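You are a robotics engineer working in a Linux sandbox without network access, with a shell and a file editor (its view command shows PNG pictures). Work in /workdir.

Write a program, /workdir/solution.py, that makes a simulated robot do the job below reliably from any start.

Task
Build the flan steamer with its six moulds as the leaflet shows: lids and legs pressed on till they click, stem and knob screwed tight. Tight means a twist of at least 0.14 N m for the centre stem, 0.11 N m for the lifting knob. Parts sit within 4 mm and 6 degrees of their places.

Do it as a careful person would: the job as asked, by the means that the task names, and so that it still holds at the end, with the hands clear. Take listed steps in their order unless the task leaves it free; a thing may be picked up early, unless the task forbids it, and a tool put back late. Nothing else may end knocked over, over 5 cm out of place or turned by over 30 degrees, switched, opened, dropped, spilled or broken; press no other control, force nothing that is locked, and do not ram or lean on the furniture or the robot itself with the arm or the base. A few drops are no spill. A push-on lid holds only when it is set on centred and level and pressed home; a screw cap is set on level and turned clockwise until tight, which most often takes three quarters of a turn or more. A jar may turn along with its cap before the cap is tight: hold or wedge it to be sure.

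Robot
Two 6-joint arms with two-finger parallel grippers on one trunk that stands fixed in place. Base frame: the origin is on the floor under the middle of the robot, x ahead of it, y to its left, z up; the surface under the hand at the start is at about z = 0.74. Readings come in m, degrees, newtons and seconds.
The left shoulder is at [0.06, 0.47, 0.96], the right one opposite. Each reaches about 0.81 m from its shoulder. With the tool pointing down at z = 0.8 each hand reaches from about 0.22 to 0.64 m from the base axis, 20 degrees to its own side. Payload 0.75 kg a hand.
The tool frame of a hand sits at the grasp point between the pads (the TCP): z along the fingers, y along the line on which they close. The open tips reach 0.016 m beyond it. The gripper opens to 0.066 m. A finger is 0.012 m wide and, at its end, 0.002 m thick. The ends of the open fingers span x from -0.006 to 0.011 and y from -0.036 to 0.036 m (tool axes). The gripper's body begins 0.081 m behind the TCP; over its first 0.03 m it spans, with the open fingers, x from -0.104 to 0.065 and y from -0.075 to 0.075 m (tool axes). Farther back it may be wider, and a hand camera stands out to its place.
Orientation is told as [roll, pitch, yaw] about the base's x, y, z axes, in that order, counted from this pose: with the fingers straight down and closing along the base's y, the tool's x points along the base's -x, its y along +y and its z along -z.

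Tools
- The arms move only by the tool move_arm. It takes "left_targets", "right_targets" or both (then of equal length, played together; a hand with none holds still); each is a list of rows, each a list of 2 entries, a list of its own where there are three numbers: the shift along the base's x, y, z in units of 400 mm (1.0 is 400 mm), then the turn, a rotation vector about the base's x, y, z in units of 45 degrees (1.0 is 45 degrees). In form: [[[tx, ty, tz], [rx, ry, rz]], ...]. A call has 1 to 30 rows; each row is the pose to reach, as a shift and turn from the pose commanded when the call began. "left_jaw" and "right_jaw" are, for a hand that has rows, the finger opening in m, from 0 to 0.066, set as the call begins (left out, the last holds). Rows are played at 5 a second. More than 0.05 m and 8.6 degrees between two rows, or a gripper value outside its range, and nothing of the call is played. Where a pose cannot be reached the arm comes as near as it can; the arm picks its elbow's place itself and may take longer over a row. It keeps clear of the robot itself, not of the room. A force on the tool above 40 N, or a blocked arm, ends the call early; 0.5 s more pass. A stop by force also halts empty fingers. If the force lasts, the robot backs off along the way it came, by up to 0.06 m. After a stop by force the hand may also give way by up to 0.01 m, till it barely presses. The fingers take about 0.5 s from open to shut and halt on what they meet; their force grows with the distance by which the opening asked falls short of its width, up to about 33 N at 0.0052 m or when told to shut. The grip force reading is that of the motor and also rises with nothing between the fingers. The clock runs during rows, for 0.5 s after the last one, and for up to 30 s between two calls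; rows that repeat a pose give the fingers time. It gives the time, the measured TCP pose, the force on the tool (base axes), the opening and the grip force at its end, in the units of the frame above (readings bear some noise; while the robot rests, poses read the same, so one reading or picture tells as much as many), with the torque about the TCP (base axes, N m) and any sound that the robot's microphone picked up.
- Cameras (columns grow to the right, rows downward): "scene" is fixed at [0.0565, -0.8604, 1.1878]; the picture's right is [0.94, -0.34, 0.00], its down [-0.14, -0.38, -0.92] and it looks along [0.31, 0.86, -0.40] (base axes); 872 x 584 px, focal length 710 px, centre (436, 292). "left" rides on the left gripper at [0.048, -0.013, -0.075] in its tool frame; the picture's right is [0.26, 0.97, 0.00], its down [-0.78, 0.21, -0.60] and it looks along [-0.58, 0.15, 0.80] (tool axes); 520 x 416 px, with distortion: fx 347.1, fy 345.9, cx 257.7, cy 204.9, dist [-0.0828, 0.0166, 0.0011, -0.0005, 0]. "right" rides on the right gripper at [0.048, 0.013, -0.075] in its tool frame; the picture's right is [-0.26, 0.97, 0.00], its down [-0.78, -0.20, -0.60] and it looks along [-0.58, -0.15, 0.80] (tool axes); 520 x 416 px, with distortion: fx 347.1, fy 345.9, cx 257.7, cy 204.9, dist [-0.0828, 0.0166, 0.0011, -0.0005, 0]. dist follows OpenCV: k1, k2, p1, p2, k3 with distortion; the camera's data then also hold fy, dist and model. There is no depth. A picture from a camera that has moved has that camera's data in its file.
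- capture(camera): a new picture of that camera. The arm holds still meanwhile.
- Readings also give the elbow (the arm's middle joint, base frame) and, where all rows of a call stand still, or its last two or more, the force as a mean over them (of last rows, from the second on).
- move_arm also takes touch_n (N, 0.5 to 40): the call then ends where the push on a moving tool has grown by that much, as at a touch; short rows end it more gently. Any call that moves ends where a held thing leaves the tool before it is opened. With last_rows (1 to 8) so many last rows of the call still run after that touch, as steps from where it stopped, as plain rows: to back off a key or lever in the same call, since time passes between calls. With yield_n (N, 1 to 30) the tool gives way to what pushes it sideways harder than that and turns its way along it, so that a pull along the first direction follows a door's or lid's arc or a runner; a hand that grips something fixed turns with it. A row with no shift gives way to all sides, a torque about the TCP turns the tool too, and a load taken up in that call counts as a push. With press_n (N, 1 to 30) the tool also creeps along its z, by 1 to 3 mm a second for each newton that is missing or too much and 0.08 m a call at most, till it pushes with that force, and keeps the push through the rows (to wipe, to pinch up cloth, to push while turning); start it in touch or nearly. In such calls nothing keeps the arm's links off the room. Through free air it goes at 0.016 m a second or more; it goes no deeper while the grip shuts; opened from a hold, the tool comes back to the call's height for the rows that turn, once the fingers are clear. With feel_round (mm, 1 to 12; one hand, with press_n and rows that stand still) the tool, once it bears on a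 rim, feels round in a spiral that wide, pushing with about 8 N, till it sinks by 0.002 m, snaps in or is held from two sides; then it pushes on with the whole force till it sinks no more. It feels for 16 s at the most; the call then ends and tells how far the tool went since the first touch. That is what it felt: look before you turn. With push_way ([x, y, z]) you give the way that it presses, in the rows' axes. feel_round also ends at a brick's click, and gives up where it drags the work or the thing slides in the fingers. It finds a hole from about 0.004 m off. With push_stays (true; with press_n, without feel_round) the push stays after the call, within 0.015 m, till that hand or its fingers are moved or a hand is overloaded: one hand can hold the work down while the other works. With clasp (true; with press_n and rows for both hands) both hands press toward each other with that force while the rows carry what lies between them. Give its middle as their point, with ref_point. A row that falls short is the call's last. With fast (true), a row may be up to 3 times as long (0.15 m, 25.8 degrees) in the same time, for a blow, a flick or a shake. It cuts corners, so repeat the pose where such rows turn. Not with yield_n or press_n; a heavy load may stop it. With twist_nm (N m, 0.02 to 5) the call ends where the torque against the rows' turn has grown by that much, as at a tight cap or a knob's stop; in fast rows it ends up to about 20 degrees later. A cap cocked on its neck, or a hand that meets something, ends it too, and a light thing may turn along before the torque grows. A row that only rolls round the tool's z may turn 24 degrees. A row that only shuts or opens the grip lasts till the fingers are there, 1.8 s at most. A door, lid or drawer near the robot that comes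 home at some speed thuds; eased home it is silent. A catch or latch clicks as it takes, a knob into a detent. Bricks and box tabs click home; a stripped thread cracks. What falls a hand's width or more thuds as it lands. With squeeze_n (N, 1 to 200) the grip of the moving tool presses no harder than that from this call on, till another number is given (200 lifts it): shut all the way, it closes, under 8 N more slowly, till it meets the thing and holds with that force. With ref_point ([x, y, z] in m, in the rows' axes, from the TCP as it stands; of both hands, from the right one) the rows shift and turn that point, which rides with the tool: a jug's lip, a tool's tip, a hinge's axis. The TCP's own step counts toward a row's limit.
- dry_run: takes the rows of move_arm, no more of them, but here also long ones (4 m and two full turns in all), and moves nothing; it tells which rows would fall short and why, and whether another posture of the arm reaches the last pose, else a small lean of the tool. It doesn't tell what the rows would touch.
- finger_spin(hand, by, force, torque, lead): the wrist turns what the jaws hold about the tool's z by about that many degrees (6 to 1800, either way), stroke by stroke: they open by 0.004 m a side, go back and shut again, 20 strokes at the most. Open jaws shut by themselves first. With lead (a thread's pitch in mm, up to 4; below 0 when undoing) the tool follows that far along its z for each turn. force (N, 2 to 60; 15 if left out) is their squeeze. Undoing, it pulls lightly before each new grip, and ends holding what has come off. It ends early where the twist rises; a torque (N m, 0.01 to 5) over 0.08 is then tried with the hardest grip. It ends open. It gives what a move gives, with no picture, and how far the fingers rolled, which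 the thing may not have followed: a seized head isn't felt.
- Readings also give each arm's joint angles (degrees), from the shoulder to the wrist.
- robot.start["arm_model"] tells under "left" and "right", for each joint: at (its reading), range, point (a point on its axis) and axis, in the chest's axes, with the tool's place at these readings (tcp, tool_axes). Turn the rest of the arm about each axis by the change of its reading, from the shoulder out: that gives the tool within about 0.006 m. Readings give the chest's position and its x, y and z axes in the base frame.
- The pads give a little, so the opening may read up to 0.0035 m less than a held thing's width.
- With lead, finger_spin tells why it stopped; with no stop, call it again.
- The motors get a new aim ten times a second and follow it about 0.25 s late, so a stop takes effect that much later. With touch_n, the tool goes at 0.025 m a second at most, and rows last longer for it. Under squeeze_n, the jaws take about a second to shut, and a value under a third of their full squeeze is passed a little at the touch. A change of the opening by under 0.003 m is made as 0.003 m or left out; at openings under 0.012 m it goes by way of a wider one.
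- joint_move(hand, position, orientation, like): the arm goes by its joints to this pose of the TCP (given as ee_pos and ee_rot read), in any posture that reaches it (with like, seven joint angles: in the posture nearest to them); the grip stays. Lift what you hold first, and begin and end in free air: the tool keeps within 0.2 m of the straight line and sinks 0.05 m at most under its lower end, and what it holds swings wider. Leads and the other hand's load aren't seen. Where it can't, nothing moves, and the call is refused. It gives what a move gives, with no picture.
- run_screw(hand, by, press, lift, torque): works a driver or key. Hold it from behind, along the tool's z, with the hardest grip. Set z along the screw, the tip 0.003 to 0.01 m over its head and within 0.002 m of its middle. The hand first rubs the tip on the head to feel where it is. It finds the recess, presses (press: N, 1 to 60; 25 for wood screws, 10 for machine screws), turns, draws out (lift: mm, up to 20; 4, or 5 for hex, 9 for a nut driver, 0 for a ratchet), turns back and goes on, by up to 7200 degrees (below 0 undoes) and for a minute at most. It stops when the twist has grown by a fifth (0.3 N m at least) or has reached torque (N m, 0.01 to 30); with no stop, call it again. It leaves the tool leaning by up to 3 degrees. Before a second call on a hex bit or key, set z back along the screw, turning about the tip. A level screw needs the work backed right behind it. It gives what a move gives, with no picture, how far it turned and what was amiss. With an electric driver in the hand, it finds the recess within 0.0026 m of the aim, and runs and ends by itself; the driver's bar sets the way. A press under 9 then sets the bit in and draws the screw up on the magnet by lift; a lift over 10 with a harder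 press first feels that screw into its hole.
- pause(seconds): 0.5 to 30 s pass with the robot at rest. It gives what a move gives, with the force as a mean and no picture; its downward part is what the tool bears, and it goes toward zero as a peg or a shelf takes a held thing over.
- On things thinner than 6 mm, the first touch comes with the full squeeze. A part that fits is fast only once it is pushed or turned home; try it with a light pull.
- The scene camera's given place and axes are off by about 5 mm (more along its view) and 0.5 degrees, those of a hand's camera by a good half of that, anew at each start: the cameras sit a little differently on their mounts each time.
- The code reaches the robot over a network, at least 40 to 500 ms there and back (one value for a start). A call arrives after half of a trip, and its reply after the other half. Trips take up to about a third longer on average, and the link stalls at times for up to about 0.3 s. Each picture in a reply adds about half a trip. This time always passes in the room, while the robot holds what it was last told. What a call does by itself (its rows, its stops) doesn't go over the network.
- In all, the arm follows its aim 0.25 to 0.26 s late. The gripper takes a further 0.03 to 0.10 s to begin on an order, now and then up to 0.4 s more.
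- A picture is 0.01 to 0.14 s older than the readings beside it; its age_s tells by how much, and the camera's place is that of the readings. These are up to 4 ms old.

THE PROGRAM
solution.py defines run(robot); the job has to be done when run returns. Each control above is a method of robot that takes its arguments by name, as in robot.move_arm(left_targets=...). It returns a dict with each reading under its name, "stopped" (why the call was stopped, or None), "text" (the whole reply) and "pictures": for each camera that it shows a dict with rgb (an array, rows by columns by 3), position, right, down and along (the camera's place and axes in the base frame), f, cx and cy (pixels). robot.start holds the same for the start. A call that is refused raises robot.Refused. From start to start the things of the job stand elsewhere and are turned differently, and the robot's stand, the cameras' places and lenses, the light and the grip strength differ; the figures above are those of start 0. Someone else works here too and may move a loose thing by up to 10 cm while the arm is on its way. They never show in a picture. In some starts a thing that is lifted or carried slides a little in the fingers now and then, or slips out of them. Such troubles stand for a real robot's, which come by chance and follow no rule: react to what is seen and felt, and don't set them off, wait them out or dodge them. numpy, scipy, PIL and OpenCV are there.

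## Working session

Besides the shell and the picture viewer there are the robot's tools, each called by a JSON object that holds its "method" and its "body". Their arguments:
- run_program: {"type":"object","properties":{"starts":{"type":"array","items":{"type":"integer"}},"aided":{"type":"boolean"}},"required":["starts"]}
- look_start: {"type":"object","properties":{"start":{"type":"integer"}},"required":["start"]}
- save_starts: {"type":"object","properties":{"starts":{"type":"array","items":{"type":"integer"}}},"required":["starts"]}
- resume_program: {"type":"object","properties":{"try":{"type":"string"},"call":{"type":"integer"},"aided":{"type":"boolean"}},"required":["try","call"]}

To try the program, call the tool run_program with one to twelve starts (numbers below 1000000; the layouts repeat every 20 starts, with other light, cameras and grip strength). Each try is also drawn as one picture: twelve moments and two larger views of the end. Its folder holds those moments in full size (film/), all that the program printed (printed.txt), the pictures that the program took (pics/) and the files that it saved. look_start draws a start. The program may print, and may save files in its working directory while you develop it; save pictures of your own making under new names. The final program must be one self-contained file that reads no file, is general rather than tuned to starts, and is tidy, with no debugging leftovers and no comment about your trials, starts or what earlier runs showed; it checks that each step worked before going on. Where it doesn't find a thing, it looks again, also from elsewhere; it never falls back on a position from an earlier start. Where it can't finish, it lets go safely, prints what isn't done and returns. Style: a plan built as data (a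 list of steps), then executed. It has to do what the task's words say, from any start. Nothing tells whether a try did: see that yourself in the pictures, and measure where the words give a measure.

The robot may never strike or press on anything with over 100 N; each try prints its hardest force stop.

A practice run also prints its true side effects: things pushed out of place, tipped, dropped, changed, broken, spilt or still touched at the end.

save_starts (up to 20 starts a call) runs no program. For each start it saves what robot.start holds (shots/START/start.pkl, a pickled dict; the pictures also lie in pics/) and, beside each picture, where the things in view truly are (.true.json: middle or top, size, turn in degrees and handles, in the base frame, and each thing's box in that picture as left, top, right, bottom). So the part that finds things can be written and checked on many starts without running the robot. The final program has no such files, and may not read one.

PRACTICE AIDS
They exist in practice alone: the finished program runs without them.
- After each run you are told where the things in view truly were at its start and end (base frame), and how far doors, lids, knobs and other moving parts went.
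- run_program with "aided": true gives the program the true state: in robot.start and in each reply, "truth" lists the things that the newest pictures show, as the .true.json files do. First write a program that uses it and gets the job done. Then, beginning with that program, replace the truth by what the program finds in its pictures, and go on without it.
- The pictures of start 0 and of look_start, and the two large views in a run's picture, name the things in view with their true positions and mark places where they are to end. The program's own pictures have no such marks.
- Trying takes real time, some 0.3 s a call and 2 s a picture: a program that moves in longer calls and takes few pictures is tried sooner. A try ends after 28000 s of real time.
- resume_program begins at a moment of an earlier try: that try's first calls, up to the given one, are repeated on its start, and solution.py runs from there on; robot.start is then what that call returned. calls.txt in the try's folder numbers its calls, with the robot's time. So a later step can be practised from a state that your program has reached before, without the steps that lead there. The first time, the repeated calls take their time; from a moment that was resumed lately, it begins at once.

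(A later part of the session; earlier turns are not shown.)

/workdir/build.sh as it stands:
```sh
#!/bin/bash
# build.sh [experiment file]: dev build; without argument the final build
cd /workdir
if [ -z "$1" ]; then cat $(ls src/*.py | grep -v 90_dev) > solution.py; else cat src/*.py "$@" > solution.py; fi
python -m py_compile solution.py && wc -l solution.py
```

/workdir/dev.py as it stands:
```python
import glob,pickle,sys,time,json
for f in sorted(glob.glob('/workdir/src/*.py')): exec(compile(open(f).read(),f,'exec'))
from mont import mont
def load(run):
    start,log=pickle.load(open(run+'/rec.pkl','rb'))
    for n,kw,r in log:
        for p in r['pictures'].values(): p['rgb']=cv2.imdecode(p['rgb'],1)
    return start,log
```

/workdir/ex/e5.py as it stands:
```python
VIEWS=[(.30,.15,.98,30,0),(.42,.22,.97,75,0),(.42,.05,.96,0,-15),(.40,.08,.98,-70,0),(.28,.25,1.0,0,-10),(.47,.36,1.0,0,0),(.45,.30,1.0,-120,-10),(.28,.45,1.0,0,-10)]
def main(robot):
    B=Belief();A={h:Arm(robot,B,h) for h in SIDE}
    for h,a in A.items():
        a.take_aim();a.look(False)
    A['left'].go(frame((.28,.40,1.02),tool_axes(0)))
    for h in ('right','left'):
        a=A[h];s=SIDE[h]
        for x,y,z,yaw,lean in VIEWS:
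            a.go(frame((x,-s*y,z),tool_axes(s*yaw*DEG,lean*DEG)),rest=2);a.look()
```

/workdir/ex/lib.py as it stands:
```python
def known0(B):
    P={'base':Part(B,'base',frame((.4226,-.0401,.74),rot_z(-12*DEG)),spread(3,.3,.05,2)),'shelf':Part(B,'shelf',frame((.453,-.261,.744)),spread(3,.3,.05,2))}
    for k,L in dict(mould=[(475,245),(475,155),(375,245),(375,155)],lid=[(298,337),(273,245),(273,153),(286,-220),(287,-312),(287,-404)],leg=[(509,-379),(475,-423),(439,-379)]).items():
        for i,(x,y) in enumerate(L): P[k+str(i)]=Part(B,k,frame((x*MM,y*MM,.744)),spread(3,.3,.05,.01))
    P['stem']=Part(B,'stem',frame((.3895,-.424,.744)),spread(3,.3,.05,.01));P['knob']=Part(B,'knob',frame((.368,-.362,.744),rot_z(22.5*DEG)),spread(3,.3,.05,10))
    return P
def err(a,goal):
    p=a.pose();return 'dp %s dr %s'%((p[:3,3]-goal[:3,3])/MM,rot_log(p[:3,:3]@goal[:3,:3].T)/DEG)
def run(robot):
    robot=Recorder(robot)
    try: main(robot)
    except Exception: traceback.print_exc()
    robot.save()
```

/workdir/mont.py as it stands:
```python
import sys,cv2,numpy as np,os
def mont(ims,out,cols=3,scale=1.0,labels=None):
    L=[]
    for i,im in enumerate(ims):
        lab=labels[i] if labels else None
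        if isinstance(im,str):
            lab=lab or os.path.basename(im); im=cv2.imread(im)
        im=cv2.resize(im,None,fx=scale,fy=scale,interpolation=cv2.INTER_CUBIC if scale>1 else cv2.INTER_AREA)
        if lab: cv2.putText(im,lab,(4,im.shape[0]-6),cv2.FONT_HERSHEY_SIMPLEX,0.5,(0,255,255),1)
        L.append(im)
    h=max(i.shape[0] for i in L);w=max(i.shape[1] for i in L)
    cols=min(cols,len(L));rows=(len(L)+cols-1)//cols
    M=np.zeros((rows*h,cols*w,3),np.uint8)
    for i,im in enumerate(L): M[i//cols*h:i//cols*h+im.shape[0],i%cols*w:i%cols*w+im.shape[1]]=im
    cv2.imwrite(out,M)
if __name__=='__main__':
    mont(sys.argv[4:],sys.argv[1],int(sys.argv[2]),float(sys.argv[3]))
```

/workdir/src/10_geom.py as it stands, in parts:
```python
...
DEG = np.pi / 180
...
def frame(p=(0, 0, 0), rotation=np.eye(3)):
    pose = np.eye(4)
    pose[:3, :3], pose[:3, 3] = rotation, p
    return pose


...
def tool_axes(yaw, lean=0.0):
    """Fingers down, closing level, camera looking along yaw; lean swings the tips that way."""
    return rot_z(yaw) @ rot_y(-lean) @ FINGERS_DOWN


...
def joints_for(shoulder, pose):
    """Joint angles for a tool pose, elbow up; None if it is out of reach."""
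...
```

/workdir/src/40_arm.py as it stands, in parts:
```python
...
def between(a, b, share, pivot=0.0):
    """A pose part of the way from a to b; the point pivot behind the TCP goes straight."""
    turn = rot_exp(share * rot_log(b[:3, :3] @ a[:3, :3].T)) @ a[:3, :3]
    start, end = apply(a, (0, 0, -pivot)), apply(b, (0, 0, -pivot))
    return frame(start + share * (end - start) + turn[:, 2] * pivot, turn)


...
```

{"method": "run_program", "body": {"starts": [0,1,2,3,4,5,6,7,8,9], "aided": true}}

```text
start 0: the program ran to its end; ended at 11 s after 9 calls; force stops 0; side effects: none; picture: runs/011_start0/film.png
truly, at the start (base frame, m): steamer base middle [0.423, -0.04, 0.753], turned -102.0 degrees; pudding mould middle [0.644, 0.351, 0.761], turned 42.0 degrees; pudding mould middle [0.475, 0.245, 0.765], turned -90.0 degrees; pudding mould middle [0.475, 0.155, 0.765], turned -90.0 degrees; pudding mould middle [0.342, 0.427, 0.761], turned 44.0 degrees; pudding mould middle [0.375, 0.245, 0.765], turned -90.0 degrees; pudding mould middle [0.375, 0.155, 0.765], turned -90.0 degrees; steamer shelf middle [0.453, -0.261, 0.756], turned -90.0 degrees; mould lid middle [0.298, 0.337, 0.755], turned -13.0 degrees; mould lid middle [0.273, 0.245, 0.755], turned -90.0 degrees; mould lid middle [0.273, 0.153, 0.755], turned -90.0 degrees; mould lid middle [0.286, -0.22, 0.755], turned -90.0 degrees; mould lid middle [0.287, -0.312, 0.755], turned -90.0 degrees; mould lid middle [0.287, -0.404, 0.755], turned -90.0 degrees; shelf leg middle [0.509, -0.379, 0.782], turned -90.0 degrees; shelf leg middle [0.475, -0.423, 0.782], turned -90.0 degrees
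truly, at the end (base frame, m): steamer base middle [0.423, -0.04, 0.753], turned -102.0 degrees; pudding mould middle [0.644, 0.351, 0.761], turned 42.0 degrees; pudding mould middle [0.475, 0.245, 0.765], turned -90.0 degrees; pudding mould middle [0.475, 0.155, 0.765], turned -90.0 degrees; pudding mould middle [0.342, 0.427, 0.761], turned 44.0 degrees; pudding mould middle [0.375, 0.245, 0.765], turned -90.0 degrees; pudding mould middle [0.375, 0.155, 0.765], turned -90.0 degrees; steamer shelf middle [0.453, -0.261, 0.756], turned -90.0 degrees; mould lid middle [0.298, 0.337, 0.755], turned -13.0 degrees; mould lid middle [0.273, 0.245, 0.755], turned -90.0 degrees; mould lid middle [0.273, 0.153, 0.755], turned -90.0 degrees; mould lid middle [0.286, -0.22, 0.755], turned -90.0 degrees; mould lid middle [0.287, -0.312, 0.755], turned -90.0 degrees; mould lid middle [0.287, -0.404, 0.755], turned -90.0 degrees; shelf leg middle [0.509, -0.379, 0.782], turned -90.0 degrees; shelf leg middle [0.475, -0.423, 0.782], turned -90.0 degrees
Traceback (most recent call last):
  File "solution.py", line 752, in run
    try: main(robot)
         ~~~~^^^^^^^
  File "solution.py", line 764, in main
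    a.go(frame((x,-s*y,z),tool_axes(s*yaw*DEG,lean*DEG)),rest=2);a.look()
    ~~~~^^^^^^^^^^^^^^^^^^^^^^^^^^^^^^^^^^^^^^^^^^^^^^^^^^^^^^^^
  File "solution.py", line 682, in go
    return self.follow([between(here, pose, (k + 1) / n) for k in range(n)], **options)
           ~~~~~~~~~~~^^^^^^^^^^^^^^^^^^^^^^^^^^^^^^^^^^^^^^^^^^^^^^^^^^^^^^^^^^^^^^^^^
  File "solution.py", line 659, in follow
    raise Trouble("a place is out of reach")
<run_path>.Trouble: a place is out of reach

start 1: the program ran to its end; ended at 10 s after 9 calls; force stops 0; side effects: none; picture: runs/011_start1/film.png
truly, at the start (base frame, m): steamer base middle [0.501, -0.012, 0.753], turned -94.0 degrees; pudding mould middle [0.518, 0.332, 0.765], turned -90.0 degrees; pudding mould middle [0.627, 0.303, 0.761], turned 164.0 degrees; pudding mould middle [0.515, 0.131, 0.765], turned -176.0 degrees; pudding mould middle [0.327, 0.426, 0.761], turned 178.0 degrees; pudding mould middle [0.418, 0.242, 0.765], turned -90.0 degrees; pudding mould middle [0.425, 0.128, 0.765], turned 167.0 degrees; steamer shelf middle [0.489, -0.255, 0.756], turned -90.0 degrees; mould lid middle [0.316, 0.333, 0.755], turned -90.0 degrees; mould lid middle [0.316, 0.241, 0.755], turned -90.0 degrees; mould lid middle [0.317, 0.149, 0.755], turned -90.0 degrees; mould lid middle [0.339, -0.213, 0.755], turned 119.0 degrees; mould lid middle [0.323, -0.305, 0.755], turned -90.0 degrees; mould lid middle [0.323, -0.397, 0.755], turned -90.0 degrees; shelf leg middle [0.545, -0.373, 0.782], turned -90.0 degrees; shelf leg middle [0.51, -0.417, 0.782], turned -90.0 degrees
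truly, at the end (base frame, m): steamer base middle [0.501, -0.012, 0.753], turned -94.0 degrees; pudding mould middle [0.518, 0.332, 0.765], turned -90.0 degrees; pudding mould middle [0.627, 0.303, 0.761], turned 164.0 degrees; pudding mould middle [0.515, 0.131, 0.765], turned -176.0 degrees; pudding mould middle [0.327, 0.426, 0.761], turned 178.0 degrees; pudding mould middle [0.418, 0.242, 0.765], turned -90.0 degrees; pudding mould middle [0.425, 0.128, 0.765], turned 167.0 degrees; steamer shelf middle [0.489, -0.255, 0.756], turned -90.0 degrees; mould lid middle [0.316, 0.333, 0.755], turned -90.0 degrees; mould lid middle [0.316, 0.241, 0.755], turned -90.0 degrees; mould lid middle [0.317, 0.149, 0.755], turned -90.0 degrees; mould lid middle [0.339, -0.213, 0.755], turned 119.0 degrees; mould lid middle [0.323, -0.305, 0.755], turned -90.0 degrees; mould lid middle [0.323, -0.397, 0.755], turned -90.0 degrees; shelf leg middle [0.545, -0.373, 0.782], turned -90.0 degrees; shelf leg middle [0.51, -0.417, 0.782], turned -90.0 degrees
Traceback (most recent call last):
  File "solution.py", line 752, in run
    try: main(robot)
         ~~~~^^^^^^^
  File "solution.py", line 764, in main
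    a.go(frame((x,-s*y,z),tool_axes(s*yaw*DEG,lean*DEG)),rest=2);a.look()
    ~~~~^^^^^^^^^^^^^^^^^^^^^^^^^^^^^^^^^^^^^^^^^^^^^^^^^^^^^^^^
  File "solution.py", line 682, in go
    return self.follow([between(here, pose, (k + 1) / n) for k in range(n)], **options)
           ~~~~~~~~~~~^^^^^^^^^^^^^^^^^^^^^^^^^^^^^^^^^^^^^^^^^^^^^^^^^^^^^^^^^^^^^^^^^
  File "solution.py", line 659, in follow
    raise Trouble("a place is out of reach")
<run_path>.Trouble: a place is out of reach

start 2: the program ran to its end; ended at 10 s after 9 calls; force stops 0; side effects: none; picture: runs/011_start2/film.png
truly, at the start (base frame, m): steamer base middle [0.539, -0.091, 0.753], turned -109.0 degrees; pudding mould middle [0.551, 0.288, 0.765], turned -10.0 degrees; pudding mould middle [0.721, 0.143, 0.761], turned -73.0 degrees; pudding mould middle [0.575, 0.105, 0.765], turned -90.0 degrees; pudding mould middle [0.488, 0.375, 0.761], turned -39.0 degrees; pudding mould middle [0.363, 0.367, 0.761], turned -173.0 degrees; pudding mould middle [0.492, 0.098, 0.765], turned 28.0 degrees; steamer shelf middle [0.539, -0.305, 0.756], turned -90.0 degrees; mould lid middle [0.36, 0.202, 0.755], turned -131.0 degrees; mould lid middle [0.529, 0.196, 0.755], turned 31.0 degrees; mould lid middle [0.373, 0.103, 0.755], turned -90.0 degrees; mould lid middle [0.373, -0.263, 0.755], turned -90.0 degrees; mould lid middle [0.365, -0.346, 0.755], turned -73.0 degrees; mould lid middle [0.379, -0.534, 0.751], turned 88.0 degrees; shelf leg middle [0.595, -0.423, 0.782], turned -90.0 degrees; shelf leg middle [0.56, -0.467, 0.782], turned -90.0 degrees
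truly, at the end (base frame, m): steamer base middle [0.539, -0.091, 0.753], turned -109.0 degrees; pudding mould middle [0.551, 0.288, 0.765], turned -10.0 degrees; pudding mould middle [0.721, 0.143, 0.761], turned -73.0 degrees; pudding mould middle [0.575, 0.105, 0.765], turned -90.0 degrees; pudding mould middle [0.488, 0.375, 0.761], turned -39.0 degrees; pudding mould middle [0.363, 0.367, 0.761], turned -173.0 degrees; pudding mould middle [0.492, 0.098, 0.765], turned 28.0 degrees; steamer shelf middle [0.539, -0.305, 0.756], turned -90.0 degrees; mould lid middle [0.36, 0.202, 0.755], turned -131.0 degrees; mould lid middle [0.529, 0.196, 0.755], turned 31.0 degrees; mould lid middle [0.373, 0.103, 0.755], turned -90.0 degrees; mould lid middle [0.373, -0.263, 0.755], turned -90.0 degrees; shelf leg middle [0.595, -0.423, 0.782], turned -90.0 degrees; shelf leg middle [0.56, -0.467, 0.782], turned -90.0 degrees; shelf leg middle [0.525, -0.423, 0.782], turned -90.0 degrees; lifting knob middle [0.611, -0.529, 0.754], turned 32.0 degrees
Traceback (most recent call last):
  File "solution.py", line 752, in run
    try: main(robot)
         ~~~~^^^^^^^
  File "solution.py", line 764, in main
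    a.go(frame((x,-s*y,z),tool_axes(s*yaw*DEG,lean*DEG)),rest=2);a.look()
    ~~~~^^^^^^^^^^^^^^^^^^^^^^^^^^^^^^^^^^^^^^^^^^^^^^^^^^^^^^^^
  File "solution.py", line 682, in go
    return self.follow([between(here, pose, (k + 1) / n) for k in range(n)], **options)
           ~~~~~~~~~~~^^^^^^^^^^^^^^^^^^^^^^^^^^^^^^^^^^^^^^^^^^^^^^^^^^^^^^^^^^^^^^^^^
  File "solution.py", line 659, in follow
    raise Trouble("a place is out of reach")
<run_path>.Trouble: a place is out of reach

start 3: the program ran to its end; ended at 10 s after 9 calls; force stops 0; side effects: none; picture: runs/011_start3/film.png
truly, at the start (base frame, m): steamer base middle [0.498, -0.126, 0.753], turned -118.0 degrees; pudding mould middle [0.554, 0.223, 0.765], turned -114.0 degrees; pudding mould middle [0.669, 0.143, 0.761], turned 153.0 degrees; pudding mould middle [0.575, 0.055, 0.765], turned -90.0 degrees; pudding mould middle [0.475, 0.235, 0.765], turned -90.0 degrees; pudding mould middle [0.503, 0.126, 0.765], turned 173.0 degrees; pudding mould middle [0.475, 0.055, 0.765], turned -90.0 degrees; steamer shelf middle [0.553, -0.342, 0.756], turned 89.0 degrees; mould lid middle [0.414, 0.15, 0.755], turned 102.0 degrees; mould lid middle [0.457, 0.327, 0.751], turned 122.0 degrees; mould lid middle [0.373, 0.053, 0.755], turned -90.0 degrees; mould lid middle [0.373, -0.313, 0.755], turned -90.0 degrees; mould lid middle [0.373, -0.405, 0.755], turned -90.0 degrees; mould lid middle [0.35, -0.499, 0.755], turned -27.0 degrees; shelf leg middle [0.595, -0.473, 0.782], turned -90.0 degrees; shelf leg middle [0.56, -0.517, 0.782], turned -90.0 degrees
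truly, at the end (base frame, m): steamer base middle [0.498, -0.126, 0.753], turned -118.0 degrees; pudding mould middle [0.554, 0.223, 0.765], turned -114.0 degrees; pudding mould middle [0.669, 0.143, 0.761], turned 153.0 degrees; pudding mould middle [0.575, 0.055, 0.765], turned -90.0 degrees; pudding mould middle [0.475, 0.235, 0.765], turned -90.0 degrees; pudding mould middle [0.503, 0.126, 0.765], turned 173.0 degrees; pudding mould middle [0.475, 0.055, 0.765], turned -90.0 degrees; steamer shelf middle [0.553, -0.342, 0.756], turned 89.0 degrees; mould lid middle [0.414, 0.15, 0.755], turned 102.0 degrees; mould lid middle [0.457, 0.327, 0.751], turned 122.0 degrees; mould lid middle [0.373, 0.053, 0.755], turned -90.0 degrees; mould lid middle [0.373, -0.313, 0.755], turned -90.0 degrees; mould lid middle [0.373, -0.405, 0.755], turned -90.0 degrees; mould lid middle [0.35, -0.499, 0.755], turned -27.0 degrees; shelf leg middle [0.595, -0.473, 0.782], turned -90.0 degrees; shelf leg middle [0.56, -0.517, 0.782], turned -90.0 degrees
Traceback (most recent call last):
  File "solution.py", line 752, in run
    try: main(robot)
         ~~~~^^^^^^^
  File "solution.py", line 764, in main
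    a.go(frame((x,-s*y,z),tool_axes(s*yaw*DEG,lean*DEG)),rest=2);a.look()
    ~~~~^^^^^^^^^^^^^^^^^^^^^^^^^^^^^^^^^^^^^^^^^^^^^^^^^^^^^^^^
  File "solution.py", line 682, in go
    return self.follow([between(here, pose, (k + 1) / n) for k in range(n)], **options)
           ~~~~~~~~~~~^^^^^^^^^^^^^^^^^^^^^^^^^^^^^^^^^^^^^^^^^^^^^^^^^^^^^^^^^^^^^^^^^
  File "solution.py", line 659, in follow
    raise Trouble("a place is out of reach")
<run_path>.Trouble: a place is out of reach

start 4: the program ran to its end; ended at 9 s after 9 calls; force stops 0; side effects: none; picture: runs/011_start4/film.png
truly, at the start (base frame, m): steamer base middle [0.492, 0.008, 0.753], turned -90.0 degrees; pudding mould middle [0.753, 0.375, 0.761], turned -146.0 degrees; pudding mould middle [0.575, 0.295, 0.765], turned -90.0 degrees; pudding mould middle [0.592, 0.198, 0.765], turned -180.0 degrees; pudding mould middle [0.499, 0.376, 0.765], turned 93.0 degrees; pudding mould middle [0.364, 0.377, 0.765], turned 178.0 degrees; pudding mould middle [0.472, 0.186, 0.765], turned 110.0 degrees; steamer shelf middle [0.539, -0.205, 0.756], turned -90.0 degrees; mould lid middle [0.342, 0.473, 0.751], turned -62.0 degrees; mould lid middle [0.429, 0.291, 0.755], turned 75.0 degrees; mould lid middle [0.373, 0.203, 0.755], turned -90.0 degrees; mould lid middle [0.373, -0.163, 0.755], turned -90.0 degrees; mould lid middle [0.373, -0.255, 0.755], turned -90.0 degrees; mould lid middle [0.405, -0.356, 0.755], turned -142.0 degrees; shelf leg middle [0.595, -0.323, 0.782], turned -90.0 degrees; shelf leg middle [0.56, -0.367, 0.782], turned -90.0 degrees
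truly, at the end (base frame, m): steamer base middle [0.492, 0.008, 0.753], turned -90.0 degrees; pudding mould middle [0.753, 0.375, 0.761], turned -146.0 degrees; pudding mould middle [0.575, 0.295, 0.765], turned -90.0 degrees; pudding mould middle [0.592, 0.198, 0.765], turned -180.0 degrees; pudding mould middle [0.499, 0.376, 0.765], turned 93.0 degrees; pudding mould middle [0.364, 0.377, 0.765], turned 178.0 degrees; pudding mould middle [0.472, 0.186, 0.765], turned 110.0 degrees; steamer shelf middle [0.539, -0.205, 0.756], turned -90.0 degrees; mould lid middle [0.342, 0.473, 0.751], turned -62.0 degrees; mould lid middle [0.429, 0.291, 0.755], turned 75.0 degrees; mould lid middle [0.373, 0.203, 0.755], turned -90.0 degrees; mould lid middle [0.373, -0.163, 0.755], turned -90.0 degrees; mould lid middle [0.373, -0.255, 0.755], turned -90.0 degrees; mould lid middle [0.405, -0.356, 0.755], turned -142.0 degrees; shelf leg middle [0.595, -0.323, 0.782], turned -90.0 degrees; shelf leg middle [0.56, -0.367, 0.782], turned -90.0 degrees
Traceback (most recent call last):
  File "solution.py", line 752, in run
    try: main(robot)
         ~~~~^^^^^^^
  File "solution.py", line 764, in main
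    a.go(frame((x,-s*y,z),tool_axes(s*yaw*DEG,lean*DEG)),rest=2);a.look()
    ~~~~^^^^^^^^^^^^^^^^^^^^^^^^^^^^^^^^^^^^^^^^^^^^^^^^^^^^^^^^
  File "solution.py", line 682, in go
    return self.follow([between(here, pose, (k + 1) / n) for k in range(n)], **options)
           ~~~~~~~~~~~^^^^^^^^^^^^^^^^^^^^^^^^^^^^^^^^^^^^^^^^^^^^^^^^^^^^^^^^^^^^^^^^^
  File "solution.py", line 659, in follow
    raise Trouble("a place is out of reach")
<run_path>.Trouble: a place is out of reach

start 5: the program ran to its end; ended at 9 s after 9 calls; force stops 0; side effects: none; picture: runs/011_start5/film.png
truly, at the start (base frame, m): steamer base middle [0.505, -0.066, 0.753], turned -94.0 degrees; pudding mould middle [0.525, 0.335, 0.765], turned -90.0 degrees; pudding mould middle [0.523, 0.174, 0.765], turned 75.0 degrees; pudding mould middle [0.611, 0.265, 0.761], turned -81.0 degrees; pudding mould middle [0.425, 0.335, 0.765], turned -90.0 degrees; pudding mould middle [0.425, 0.245, 0.765], turned -90.0 degrees; pudding mould middle [0.399, 0.13, 0.765], turned -100.0 degrees; steamer shelf middle [0.489, -0.255, 0.756], turned -90.0 degrees; mould lid middle [0.274, 0.424, 0.751], turned -94.0 degrees; mould lid middle [0.334, 0.297, 0.755], turned 55.0 degrees; mould lid middle [0.323, 0.153, 0.755], turned -90.0 degrees; mould lid middle [0.323, -0.213, 0.755], turned -90.0 degrees; mould lid middle [0.323, -0.305, 0.755], turned -90.0 degrees; mould lid middle [0.358, -0.411, 0.755], turned 177.0 degrees; shelf leg middle [0.545, -0.373, 0.782], turned -90.0 degrees; shelf leg middle [0.51, -0.417, 0.782], turned -90.0 degrees
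truly, at the end (base frame, m): steamer base middle [0.505, -0.066, 0.753], turned -94.0 degrees; pudding mould middle [0.525, 0.335, 0.765], turned -90.0 degrees; pudding mould middle [0.523, 0.174, 0.765], turned 75.0 degrees; pudding mould middle [0.611, 0.265, 0.761], turned -81.0 degrees; pudding mould middle [0.425, 0.335, 0.765], turned -90.0 degrees; pudding mould middle [0.425, 0.245, 0.765], turned -90.0 degrees; pudding mould middle [0.399, 0.13, 0.765], turned -100.0 degrees; steamer shelf middle [0.489, -0.255, 0.756], turned -90.0 degrees; mould lid middle [0.274, 0.424, 0.751], turned -94.0 degrees; mould lid middle [0.334, 0.297, 0.755], turned 55.0 degrees; mould lid middle [0.323, 0.153, 0.755], turned -90.0 degrees; mould lid middle [0.323, -0.213, 0.755], turned -90.0 degrees; mould lid middle [0.323, -0.305, 0.755], turned -90.0 degrees; mould lid middle [0.358, -0.411, 0.755], turned 177.0 degrees; shelf leg middle [0.545, -0.373, 0.782], turned -90.0 degrees; shelf leg middle [0.51, -0.417, 0.782], turned -90.0 degrees
Traceback (most recent call last):
  File "solution.py", line 752, in run
    try: main(robot)
         ~~~~^^^^^^^
  File "solution.py", line 764, in main
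    a.go(frame((x,-s*y,z),tool_axes(s*yaw*DEG,lean*DEG)),rest=2);a.look()
    ~~~~^^^^^^^^^^^^^^^^^^^^^^^^^^^^^^^^^^^^^^^^^^^^^^^^^^^^^^^^
  File "solution.py", line 682, in go
    return self.follow([between(here, pose, (k + 1) / n) for k in range(n)], **options)
           ~~~~~~~~~~~^^^^^^^^^^^^^^^^^^^^^^^^^^^^^^^^^^^^^^^^^^^^^^^^^^^^^^^^^^^^^^^^^
  File "solution.py", line 659, in follow
    raise Trouble("a place is out of reach")
<run_path>.Trouble: a place is out of reach

start 6: the program ran to its end; ended at 13 s after 9 calls; force stops 0; side effects: none; picture: runs/011_start6/film.png
truly, at the start (base frame, m): steamer base middle [0.536, 0.0, 0.753], turned -102.0 degrees; pudding mould middle [0.753, 0.394, 0.761], turned -83.0 degrees; pudding mould middle [0.567, 0.353, 0.765], turned -8.0 degrees; pudding mould middle [0.683, 0.305, 0.761], turned 76.0 degrees; pudding mould middle [0.449, 0.276, 0.765], turned 80.0 degrees; pudding mould middle [0.464, 0.475, 0.761], turned -110.0 degrees; pudding mould middle [0.49, 0.178, 0.765], turned -76.0 degrees; steamer shelf middle [0.539, -0.205, 0.756], turned -90.0 degrees; mould lid middle [0.373, 0.387, 0.755], turned -90.0 degrees; mould lid middle [0.373, 0.295, 0.755], turned -90.0 degrees; mould lid middle [0.373, 0.203, 0.755], turned -90.0 degrees; mould lid middle [0.373, -0.163, 0.755], turned -90.0 degrees; mould lid middle [0.373, -0.255, 0.755], turned -90.0 degrees; mould lid middle [0.351, -0.361, 0.755], turned 127.0 degrees; shelf leg middle [0.595, -0.323, 0.782], turned -90.0 degrees; shelf leg middle [0.56, -0.367, 0.782], turned -90.0 degrees
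truly, at the end (base frame, m): steamer base middle [0.536, 0.0, 0.753], turned -102.0 degrees; pudding mould middle [0.753, 0.394, 0.761], turned -83.0 degrees; pudding mould middle [0.567, 0.353, 0.765], turned -8.0 degrees; pudding mould middle [0.683, 0.305, 0.761], turned 76.0 degrees; pudding mould middle [0.449, 0.276, 0.765], turned 80.0 degrees; pudding mould middle [0.464, 0.475, 0.761], turned -110.0 degrees; pudding mould middle [0.49, 0.178, 0.765], turned -76.0 degrees; steamer shelf middle [0.539, -0.205, 0.756], turned -90.0 degrees; mould lid middle [0.373, 0.387, 0.755], turned -90.0 degrees; mould lid middle [0.373, 0.295, 0.755], turned -90.0 degrees; mould lid middle [0.373, 0.203, 0.755], turned -90.0 degrees; mould lid middle [0.373, -0.163, 0.755], turned -90.0 degrees; mould lid middle [0.373, -0.255, 0.755], turned -90.0 degrees; mould lid middle [0.351, -0.361, 0.755], turned 127.0 degrees; shelf leg middle [0.595, -0.323, 0.782], turned -90.0 degrees; shelf leg middle [0.525, -0.323, 0.782], turned -90.0 degrees
Traceback (most recent call last):
  File "solution.py", line 752, in run
    try: main(robot)
         ~~~~^^^^^^^
  File "solution.py", line 764, in main
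    a.go(frame((x,-s*y,z),tool_axes(s*yaw*DEG,lean*DEG)),rest=2);a.look()
    ~~~~^^^^^^^^^^^^^^^^^^^^^^^^^^^^^^^^^^^^^^^^^^^^^^^^^^^^^^^^
  File "solution.py", line 682, in go
    return self.follow([between(here, pose, (k + 1) / n) for k in range(n)], **options)
           ~~~~~~~~~~~^^^^^^^^^^^^^^^^^^^^^^^^^^^^^^^^^^^^^^^^^^^^^^^^^^^^^^^^^^^^^^^^^
  File "solution.py", line 659, in follow
    raise Trouble("a place is out of reach")
<run_path>.Trouble: a place is out of reach

start 7: the program ran to its end; ended at 10 s after 9 calls; force stops 0; side effects: none; picture: runs/011_start7/film.png
truly, at the start (base frame, m): steamer base middle [0.446, -0.019, 0.753], turned -84.0 degrees; pudding mould middle [0.475, 0.335, 0.765], turned -90.0 degrees; pudding mould middle [0.475, 0.245, 0.765], turned -90.0 degrees; pudding mould middle [0.475, 0.155, 0.765], turned -90.0 degrees; pudding mould middle [0.38, 0.359, 0.765], turned -110.0 degrees; pudding mould middle [0.55, 0.421, 0.761], turned 92.0 degrees; pudding mould middle [0.372, 0.135, 0.765], turned -62.0 degrees; steamer shelf middle [0.439, -0.255, 0.756], turned -90.0 degrees; mould lid middle [0.273, 0.337, 0.755], turned -90.0 degrees; mould lid middle [0.273, 0.245, 0.755], turned -90.0 degrees; mould lid middle [0.273, 0.153, 0.755], turned -90.0 degrees; mould lid middle [0.268, -0.222, 0.755], turned 100.0 degrees; mould lid middle [0.273, -0.305, 0.755], turned -90.0 degrees; mould lid middle [0.273, -0.397, 0.755], turned -90.0 degrees; shelf leg middle [0.495, -0.373, 0.782], turned -90.0 degrees; shelf leg middle [0.46, -0.417, 0.782], turned -90.0 degrees
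truly, at the end (base frame, m): steamer base middle [0.446, -0.019, 0.753], turned -84.0 degrees; pudding mould middle [0.475, 0.335, 0.765], turned -90.0 degrees; pudding mould middle [0.475, 0.245, 0.765], turned -90.0 degrees; pudding mould middle [0.475, 0.155, 0.765], turned -90.0 degrees; pudding mould middle [0.38, 0.359, 0.765], turned -110.0 degrees; pudding mould middle [0.55, 0.421, 0.761], turned 92.0 degrees; pudding mould middle [0.372, 0.135, 0.765], turned -62.0 degrees; steamer shelf middle [0.439, -0.255, 0.756], turned -90.0 degrees; mould lid middle [0.273, 0.337, 0.755], turned -90.0 degrees; mould lid middle [0.273, 0.245, 0.755], turned -90.0 degrees; mould lid middle [0.273, 0.153, 0.755], turned -90.0 degrees; mould lid middle [0.268, -0.222, 0.755], turned 100.0 degrees; mould lid middle [0.273, -0.305, 0.755], turned -90.0 degrees; mould lid middle [0.273, -0.397, 0.755], turned -90.0 degrees; shelf leg middle [0.495, -0.373, 0.782], turned -90.0 degrees; shelf leg middle [0.46, -0.417, 0.782], turned -90.0 degrees
Traceback (most recent call last):
  File "solution.py", line 752, in run
    try: main(robot)
         ~~~~^^^^^^^
  File "solution.py", line 764, in main
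    a.go(frame((x,-s*y,z),tool_axes(s*yaw*DEG,lean*DEG)),rest=2);a.look()
    ~~~~^^^^^^^^^^^^^^^^^^^^^^^^^^^^^^^^^^^^^^^^^^^^^^^^^^^^^^^^
  File "solution.py", line 682, in go
    return self.follow([between(here, pose, (k + 1) / n) for k in range(n)], **options)
           ~~~~~~~~~~~^^^^^^^^^^^^^^^^^^^^^^^^^^^^^^^^^^^^^^^^^^^^^^^^^^^^^^^^^^^^^^^^^
  File "solution.py", line 659, in follow
    raise Trouble("a place is out of reach")
<run_path>.Trouble: a place is out of reach

start 8: the program ran to its end; ended at 8 s after 9 calls; force stops 0; side effects: none; picture: runs/011_start8/film.png
truly, at the start (base frame, m): steamer base middle [0.516, 0.094, 0.753], turned -86.0 degrees; pudding mould middle [0.598, 0.426, 0.765], turned -160.0 degrees; pudding mould middle [0.663, 0.334, 0.761], turned 100.0 degrees; pudding mould middle [0.604, 0.248, 0.765], turned -19.0 degrees; pudding mould middle [0.512, 0.358, 0.765], turned 37.0 degrees; pudding mould middle [0.43, 0.518, 0.761], turned -91.0 degrees; pudding mould middle [0.449, 0.227, 0.765], turned 11.0 degrees; steamer shelf middle [0.54, -0.155, 0.756], turned -90.0 degrees; mould lid middle [0.373, 0.437, 0.755], turned -90.0 degrees; mould lid middle [0.414, 0.355, 0.755], turned 12.0 degrees; mould lid middle [0.373, 0.253, 0.755], turned -90.0 degrees; mould lid middle [0.373, -0.113, 0.755], turned -90.0 degrees; mould lid middle [0.373, -0.205, 0.755], turned -90.0 degrees; mould lid middle [0.369, -0.383, 0.751], turned 103.0 degrees; shelf leg middle [0.595, -0.273, 0.782], turned -90.0 degrees; shelf leg middle [0.56, -0.317, 0.782], turned -90.0 degrees
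truly, at the end (base frame, m): steamer base middle [0.516, 0.094, 0.753], turned -86.0 degrees; pudding mould middle [0.598, 0.426, 0.765], turned -160.0 degrees; pudding mould middle [0.663, 0.334, 0.761], turned 100.0 degrees; pudding mould middle [0.604, 0.248, 0.765], turned -19.0 degrees; pudding mould middle [0.512, 0.358, 0.765], turned 37.0 degrees; pudding mould middle [0.43, 0.518, 0.761], turned -91.0 degrees; pudding mould middle [0.449, 0.227, 0.765], turned 11.0 degrees; steamer shelf middle [0.54, -0.155, 0.756], turned -90.0 degrees; mould lid middle [0.373, 0.437, 0.755], turned -90.0 degrees; mould lid middle [0.414, 0.355, 0.755], turned 12.0 degrees; mould lid middle [0.373, 0.253, 0.755], turned -90.0 degrees; mould lid middle [0.373, -0.113, 0.755], turned -90.0 degrees; mould lid middle [0.373, -0.205, 0.755], turned -90.0 degrees; mould lid middle [0.369, -0.383, 0.751], turned 103.0 degrees; shelf leg middle [0.595, -0.273, 0.782], turned -90.0 degrees; shelf leg middle [0.56, -0.317, 0.782], turned -90.0 degrees
Traceback (most recent call last):
  File "solution.py", line 752, in run
    try: main(robot)
         ~~~~^^^^^^^
  File "solution.py", line 764, in main
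    a.go(frame((x,-s*y,z),tool_axes(s*yaw*DEG,lean*DEG)),rest=2);a.look()
    ~~~~^^^^^^^^^^^^^^^^^^^^^^^^^^^^^^^^^^^^^^^^^^^^^^^^^^^^^^^^
  File "solution.py", line 682, in go
    return self.follow([between(here, pose, (k + 1) / n) for k in range(n)], **options)
           ~~~~~~~~~~~^^^^^^^^^^^^^^^^^^^^^^^^^^^^^^^^^^^^^^^^^^^^^^^^^^^^^^^^^^^^^^^^^
  File "solution.py", line 659, in follow
    raise Trouble("a place is out of reach")
<run_path>.Trouble: a place is out of reach

start 9: the program ran to its end; ended at 9 s after 9 calls; force stops 0; side effects: none; picture: runs/011_start9/film.png
truly, at the start (base frame, m): steamer base middle [0.45, -0.028, 0.753], turned -114.0 degrees; pudding mould middle [0.53, 0.358, 0.765], turned -172.0 degrees; pudding mould middle [0.712, 0.222, 0.761], turned -180.0 degrees; pudding mould middle [0.532, 0.252, 0.765], turned -94.0 degrees; pudding mould middle [0.316, 0.42, 0.761], turned 104.0 degrees; pudding mould middle [0.453, 0.222, 0.765], turned 87.0 degrees; pudding mould middle [0.457, 0.124, 0.765], turned -65.0 degrees; steamer shelf middle [0.489, -0.255, 0.756], turned -90.0 degrees; mould lid middle [0.418, 0.321, 0.755], turned 11.0 degrees; mould lid middle [0.312, 0.242, 0.755], turned -90.0 degrees; mould lid middle [0.312, 0.15, 0.755], turned -90.0 degrees; mould lid middle [0.323, -0.213, 0.755], turned -90.0 degrees; mould lid middle [0.291, -0.484, 0.751], turned -88.0 degrees; mould lid middle [0.317, -0.299, 0.755], turned -154.0 degrees; shelf leg middle [0.545, -0.373, 0.782], turned -90.0 degrees; shelf leg middle [0.51, -0.417, 0.782], turned -90.0 degrees
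truly, at the end (base frame, m): steamer base middle [0.45, -0.028, 0.753], turned -114.0 degrees; pudding mould middle [0.53, 0.358, 0.765], turned -172.0 degrees; pudding mould middle [0.712, 0.222, 0.761], turned -180.0 degrees; pudding mould middle [0.532, 0.252, 0.765], turned -94.0 degrees; pudding mould middle [0.316, 0.42, 0.761], turned 104.0 degrees; pudding mould middle [0.453, 0.222, 0.765], turned 87.0 degrees; pudding mould middle [0.457, 0.124, 0.765], turned -65.0 degrees; steamer shelf middle [0.489, -0.255, 0.756], turned -90.0 degrees; mould lid middle [0.418, 0.321, 0.755], turned 11.0 degrees; mould lid middle [0.312, 0.242, 0.755], turned -90.0 degrees; mould lid middle [0.312, 0.15, 0.755], turned -90.0 degrees; mould lid middle [0.323, -0.213, 0.755], turned -90.0 degrees; mould lid middle [0.291, -0.484, 0.751], turned -88.0 degrees; mould lid middle [0.317, -0.299, 0.755], turned -154.0 degrees; shelf leg middle [0.545, -0.373, 0.782], turned -90.0 degrees; shelf leg middle [0.51, -0.417, 0.782], turned -90.0 degrees
Traceback (most recent call last):
  File "solution.py", line 752, in run
    try: main(robot)
         ~~~~^^^^^^^
  File "solution.py", line 764, in main
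    a.go(frame((x,-s*y,z),tool_axes(s*yaw*DEG,lean*DEG)),rest=2);a.look()
    ~~~~^^^^^^^^^^^^^^^^^^^^^^^^^^^^^^^^^^^^^^^^^^^^^^^^^^^^^^^^
  File "solution.py", line 682, in go
    return self.follow([between(here, pose, (k + 1) / n) for k in range(n)], **options)
           ~~~~~~~~~~~^^^^^^^^^^^^^^^^^^^^^^^^^^^^^^^^^^^^^^^^^^^^^^^^^^^^^^^^^^^^^^^^^
  File "solution.py", line 659, in follow
    raise Trouble("a place is out of reach")
<run_path>.Trouble: a place is out of reach
```

```bash
cd /workdir; ls runs
```

```text
003_start0
004_start0
005_start0
006_start0
007_start0
008_start0
009_start0
010_start0
011_start0
011_start1
011_start2
011_start3
011_start4
011_start5
011_start6
011_start7
011_start8
011_start9
```

```bash
cd /workdir
sed -i 's/^VIEWS=.*/VIEWS=[(.30,.15,.98,30,0),(.42,.22,.97,75,0),(.40,.10,.96,0,0),(.36,.12,.98,-70,0),(.28,.25,1.0,0,-10),(.47,.36,1.0,0,0),(.46,.32,1.0,-125,0),(.28,.45,1.0,0,-10)]/' ex/e5.py
python - <<'E'
from dev import *
exec(open('ex/e5.py').readline())
last=None
for x,y,z,yaw,lean in VIEWS:
    g=frame((x,-y,z),tool_axes(yaw*DEG,lean*DEG));q=joints_for(np.array([.06,-.47,.96]),g)
    print(None if q is None else q/DEG, last is not None and min(joints_for(np.array([.06,-.47,.96]),between(last,g,k/10))[2]/DEG for k in range(11)));last=g
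E
./build.sh ex/lib.py ex/e5.py
```

```text
[53.13  9.35 93.49  0.   77.17 23.13] False
[ 34.78  16.93  84.59  -0.    78.47 -40.22] 84.59447293817007
[47.42 30.57 64.85  0.   84.58 47.42] 64.85269899342501
[ 49.4   21.09  76.34   0.    82.57 119.4 ] 64.85269899342501
[ 40.82  -2.98 105.69   6.54  84.92  39.81] 76.34214397825862
[15.02 13.3  84.08  0.   82.62 15.02] 84.07827298574456
[ 20.56  13.83  83.33   0.    82.84 145.56] 83.32521083495803
[  4.49 -18.17 121.06   0.78  87.08   4.38] 83.32521083495803
764 solution.py
```

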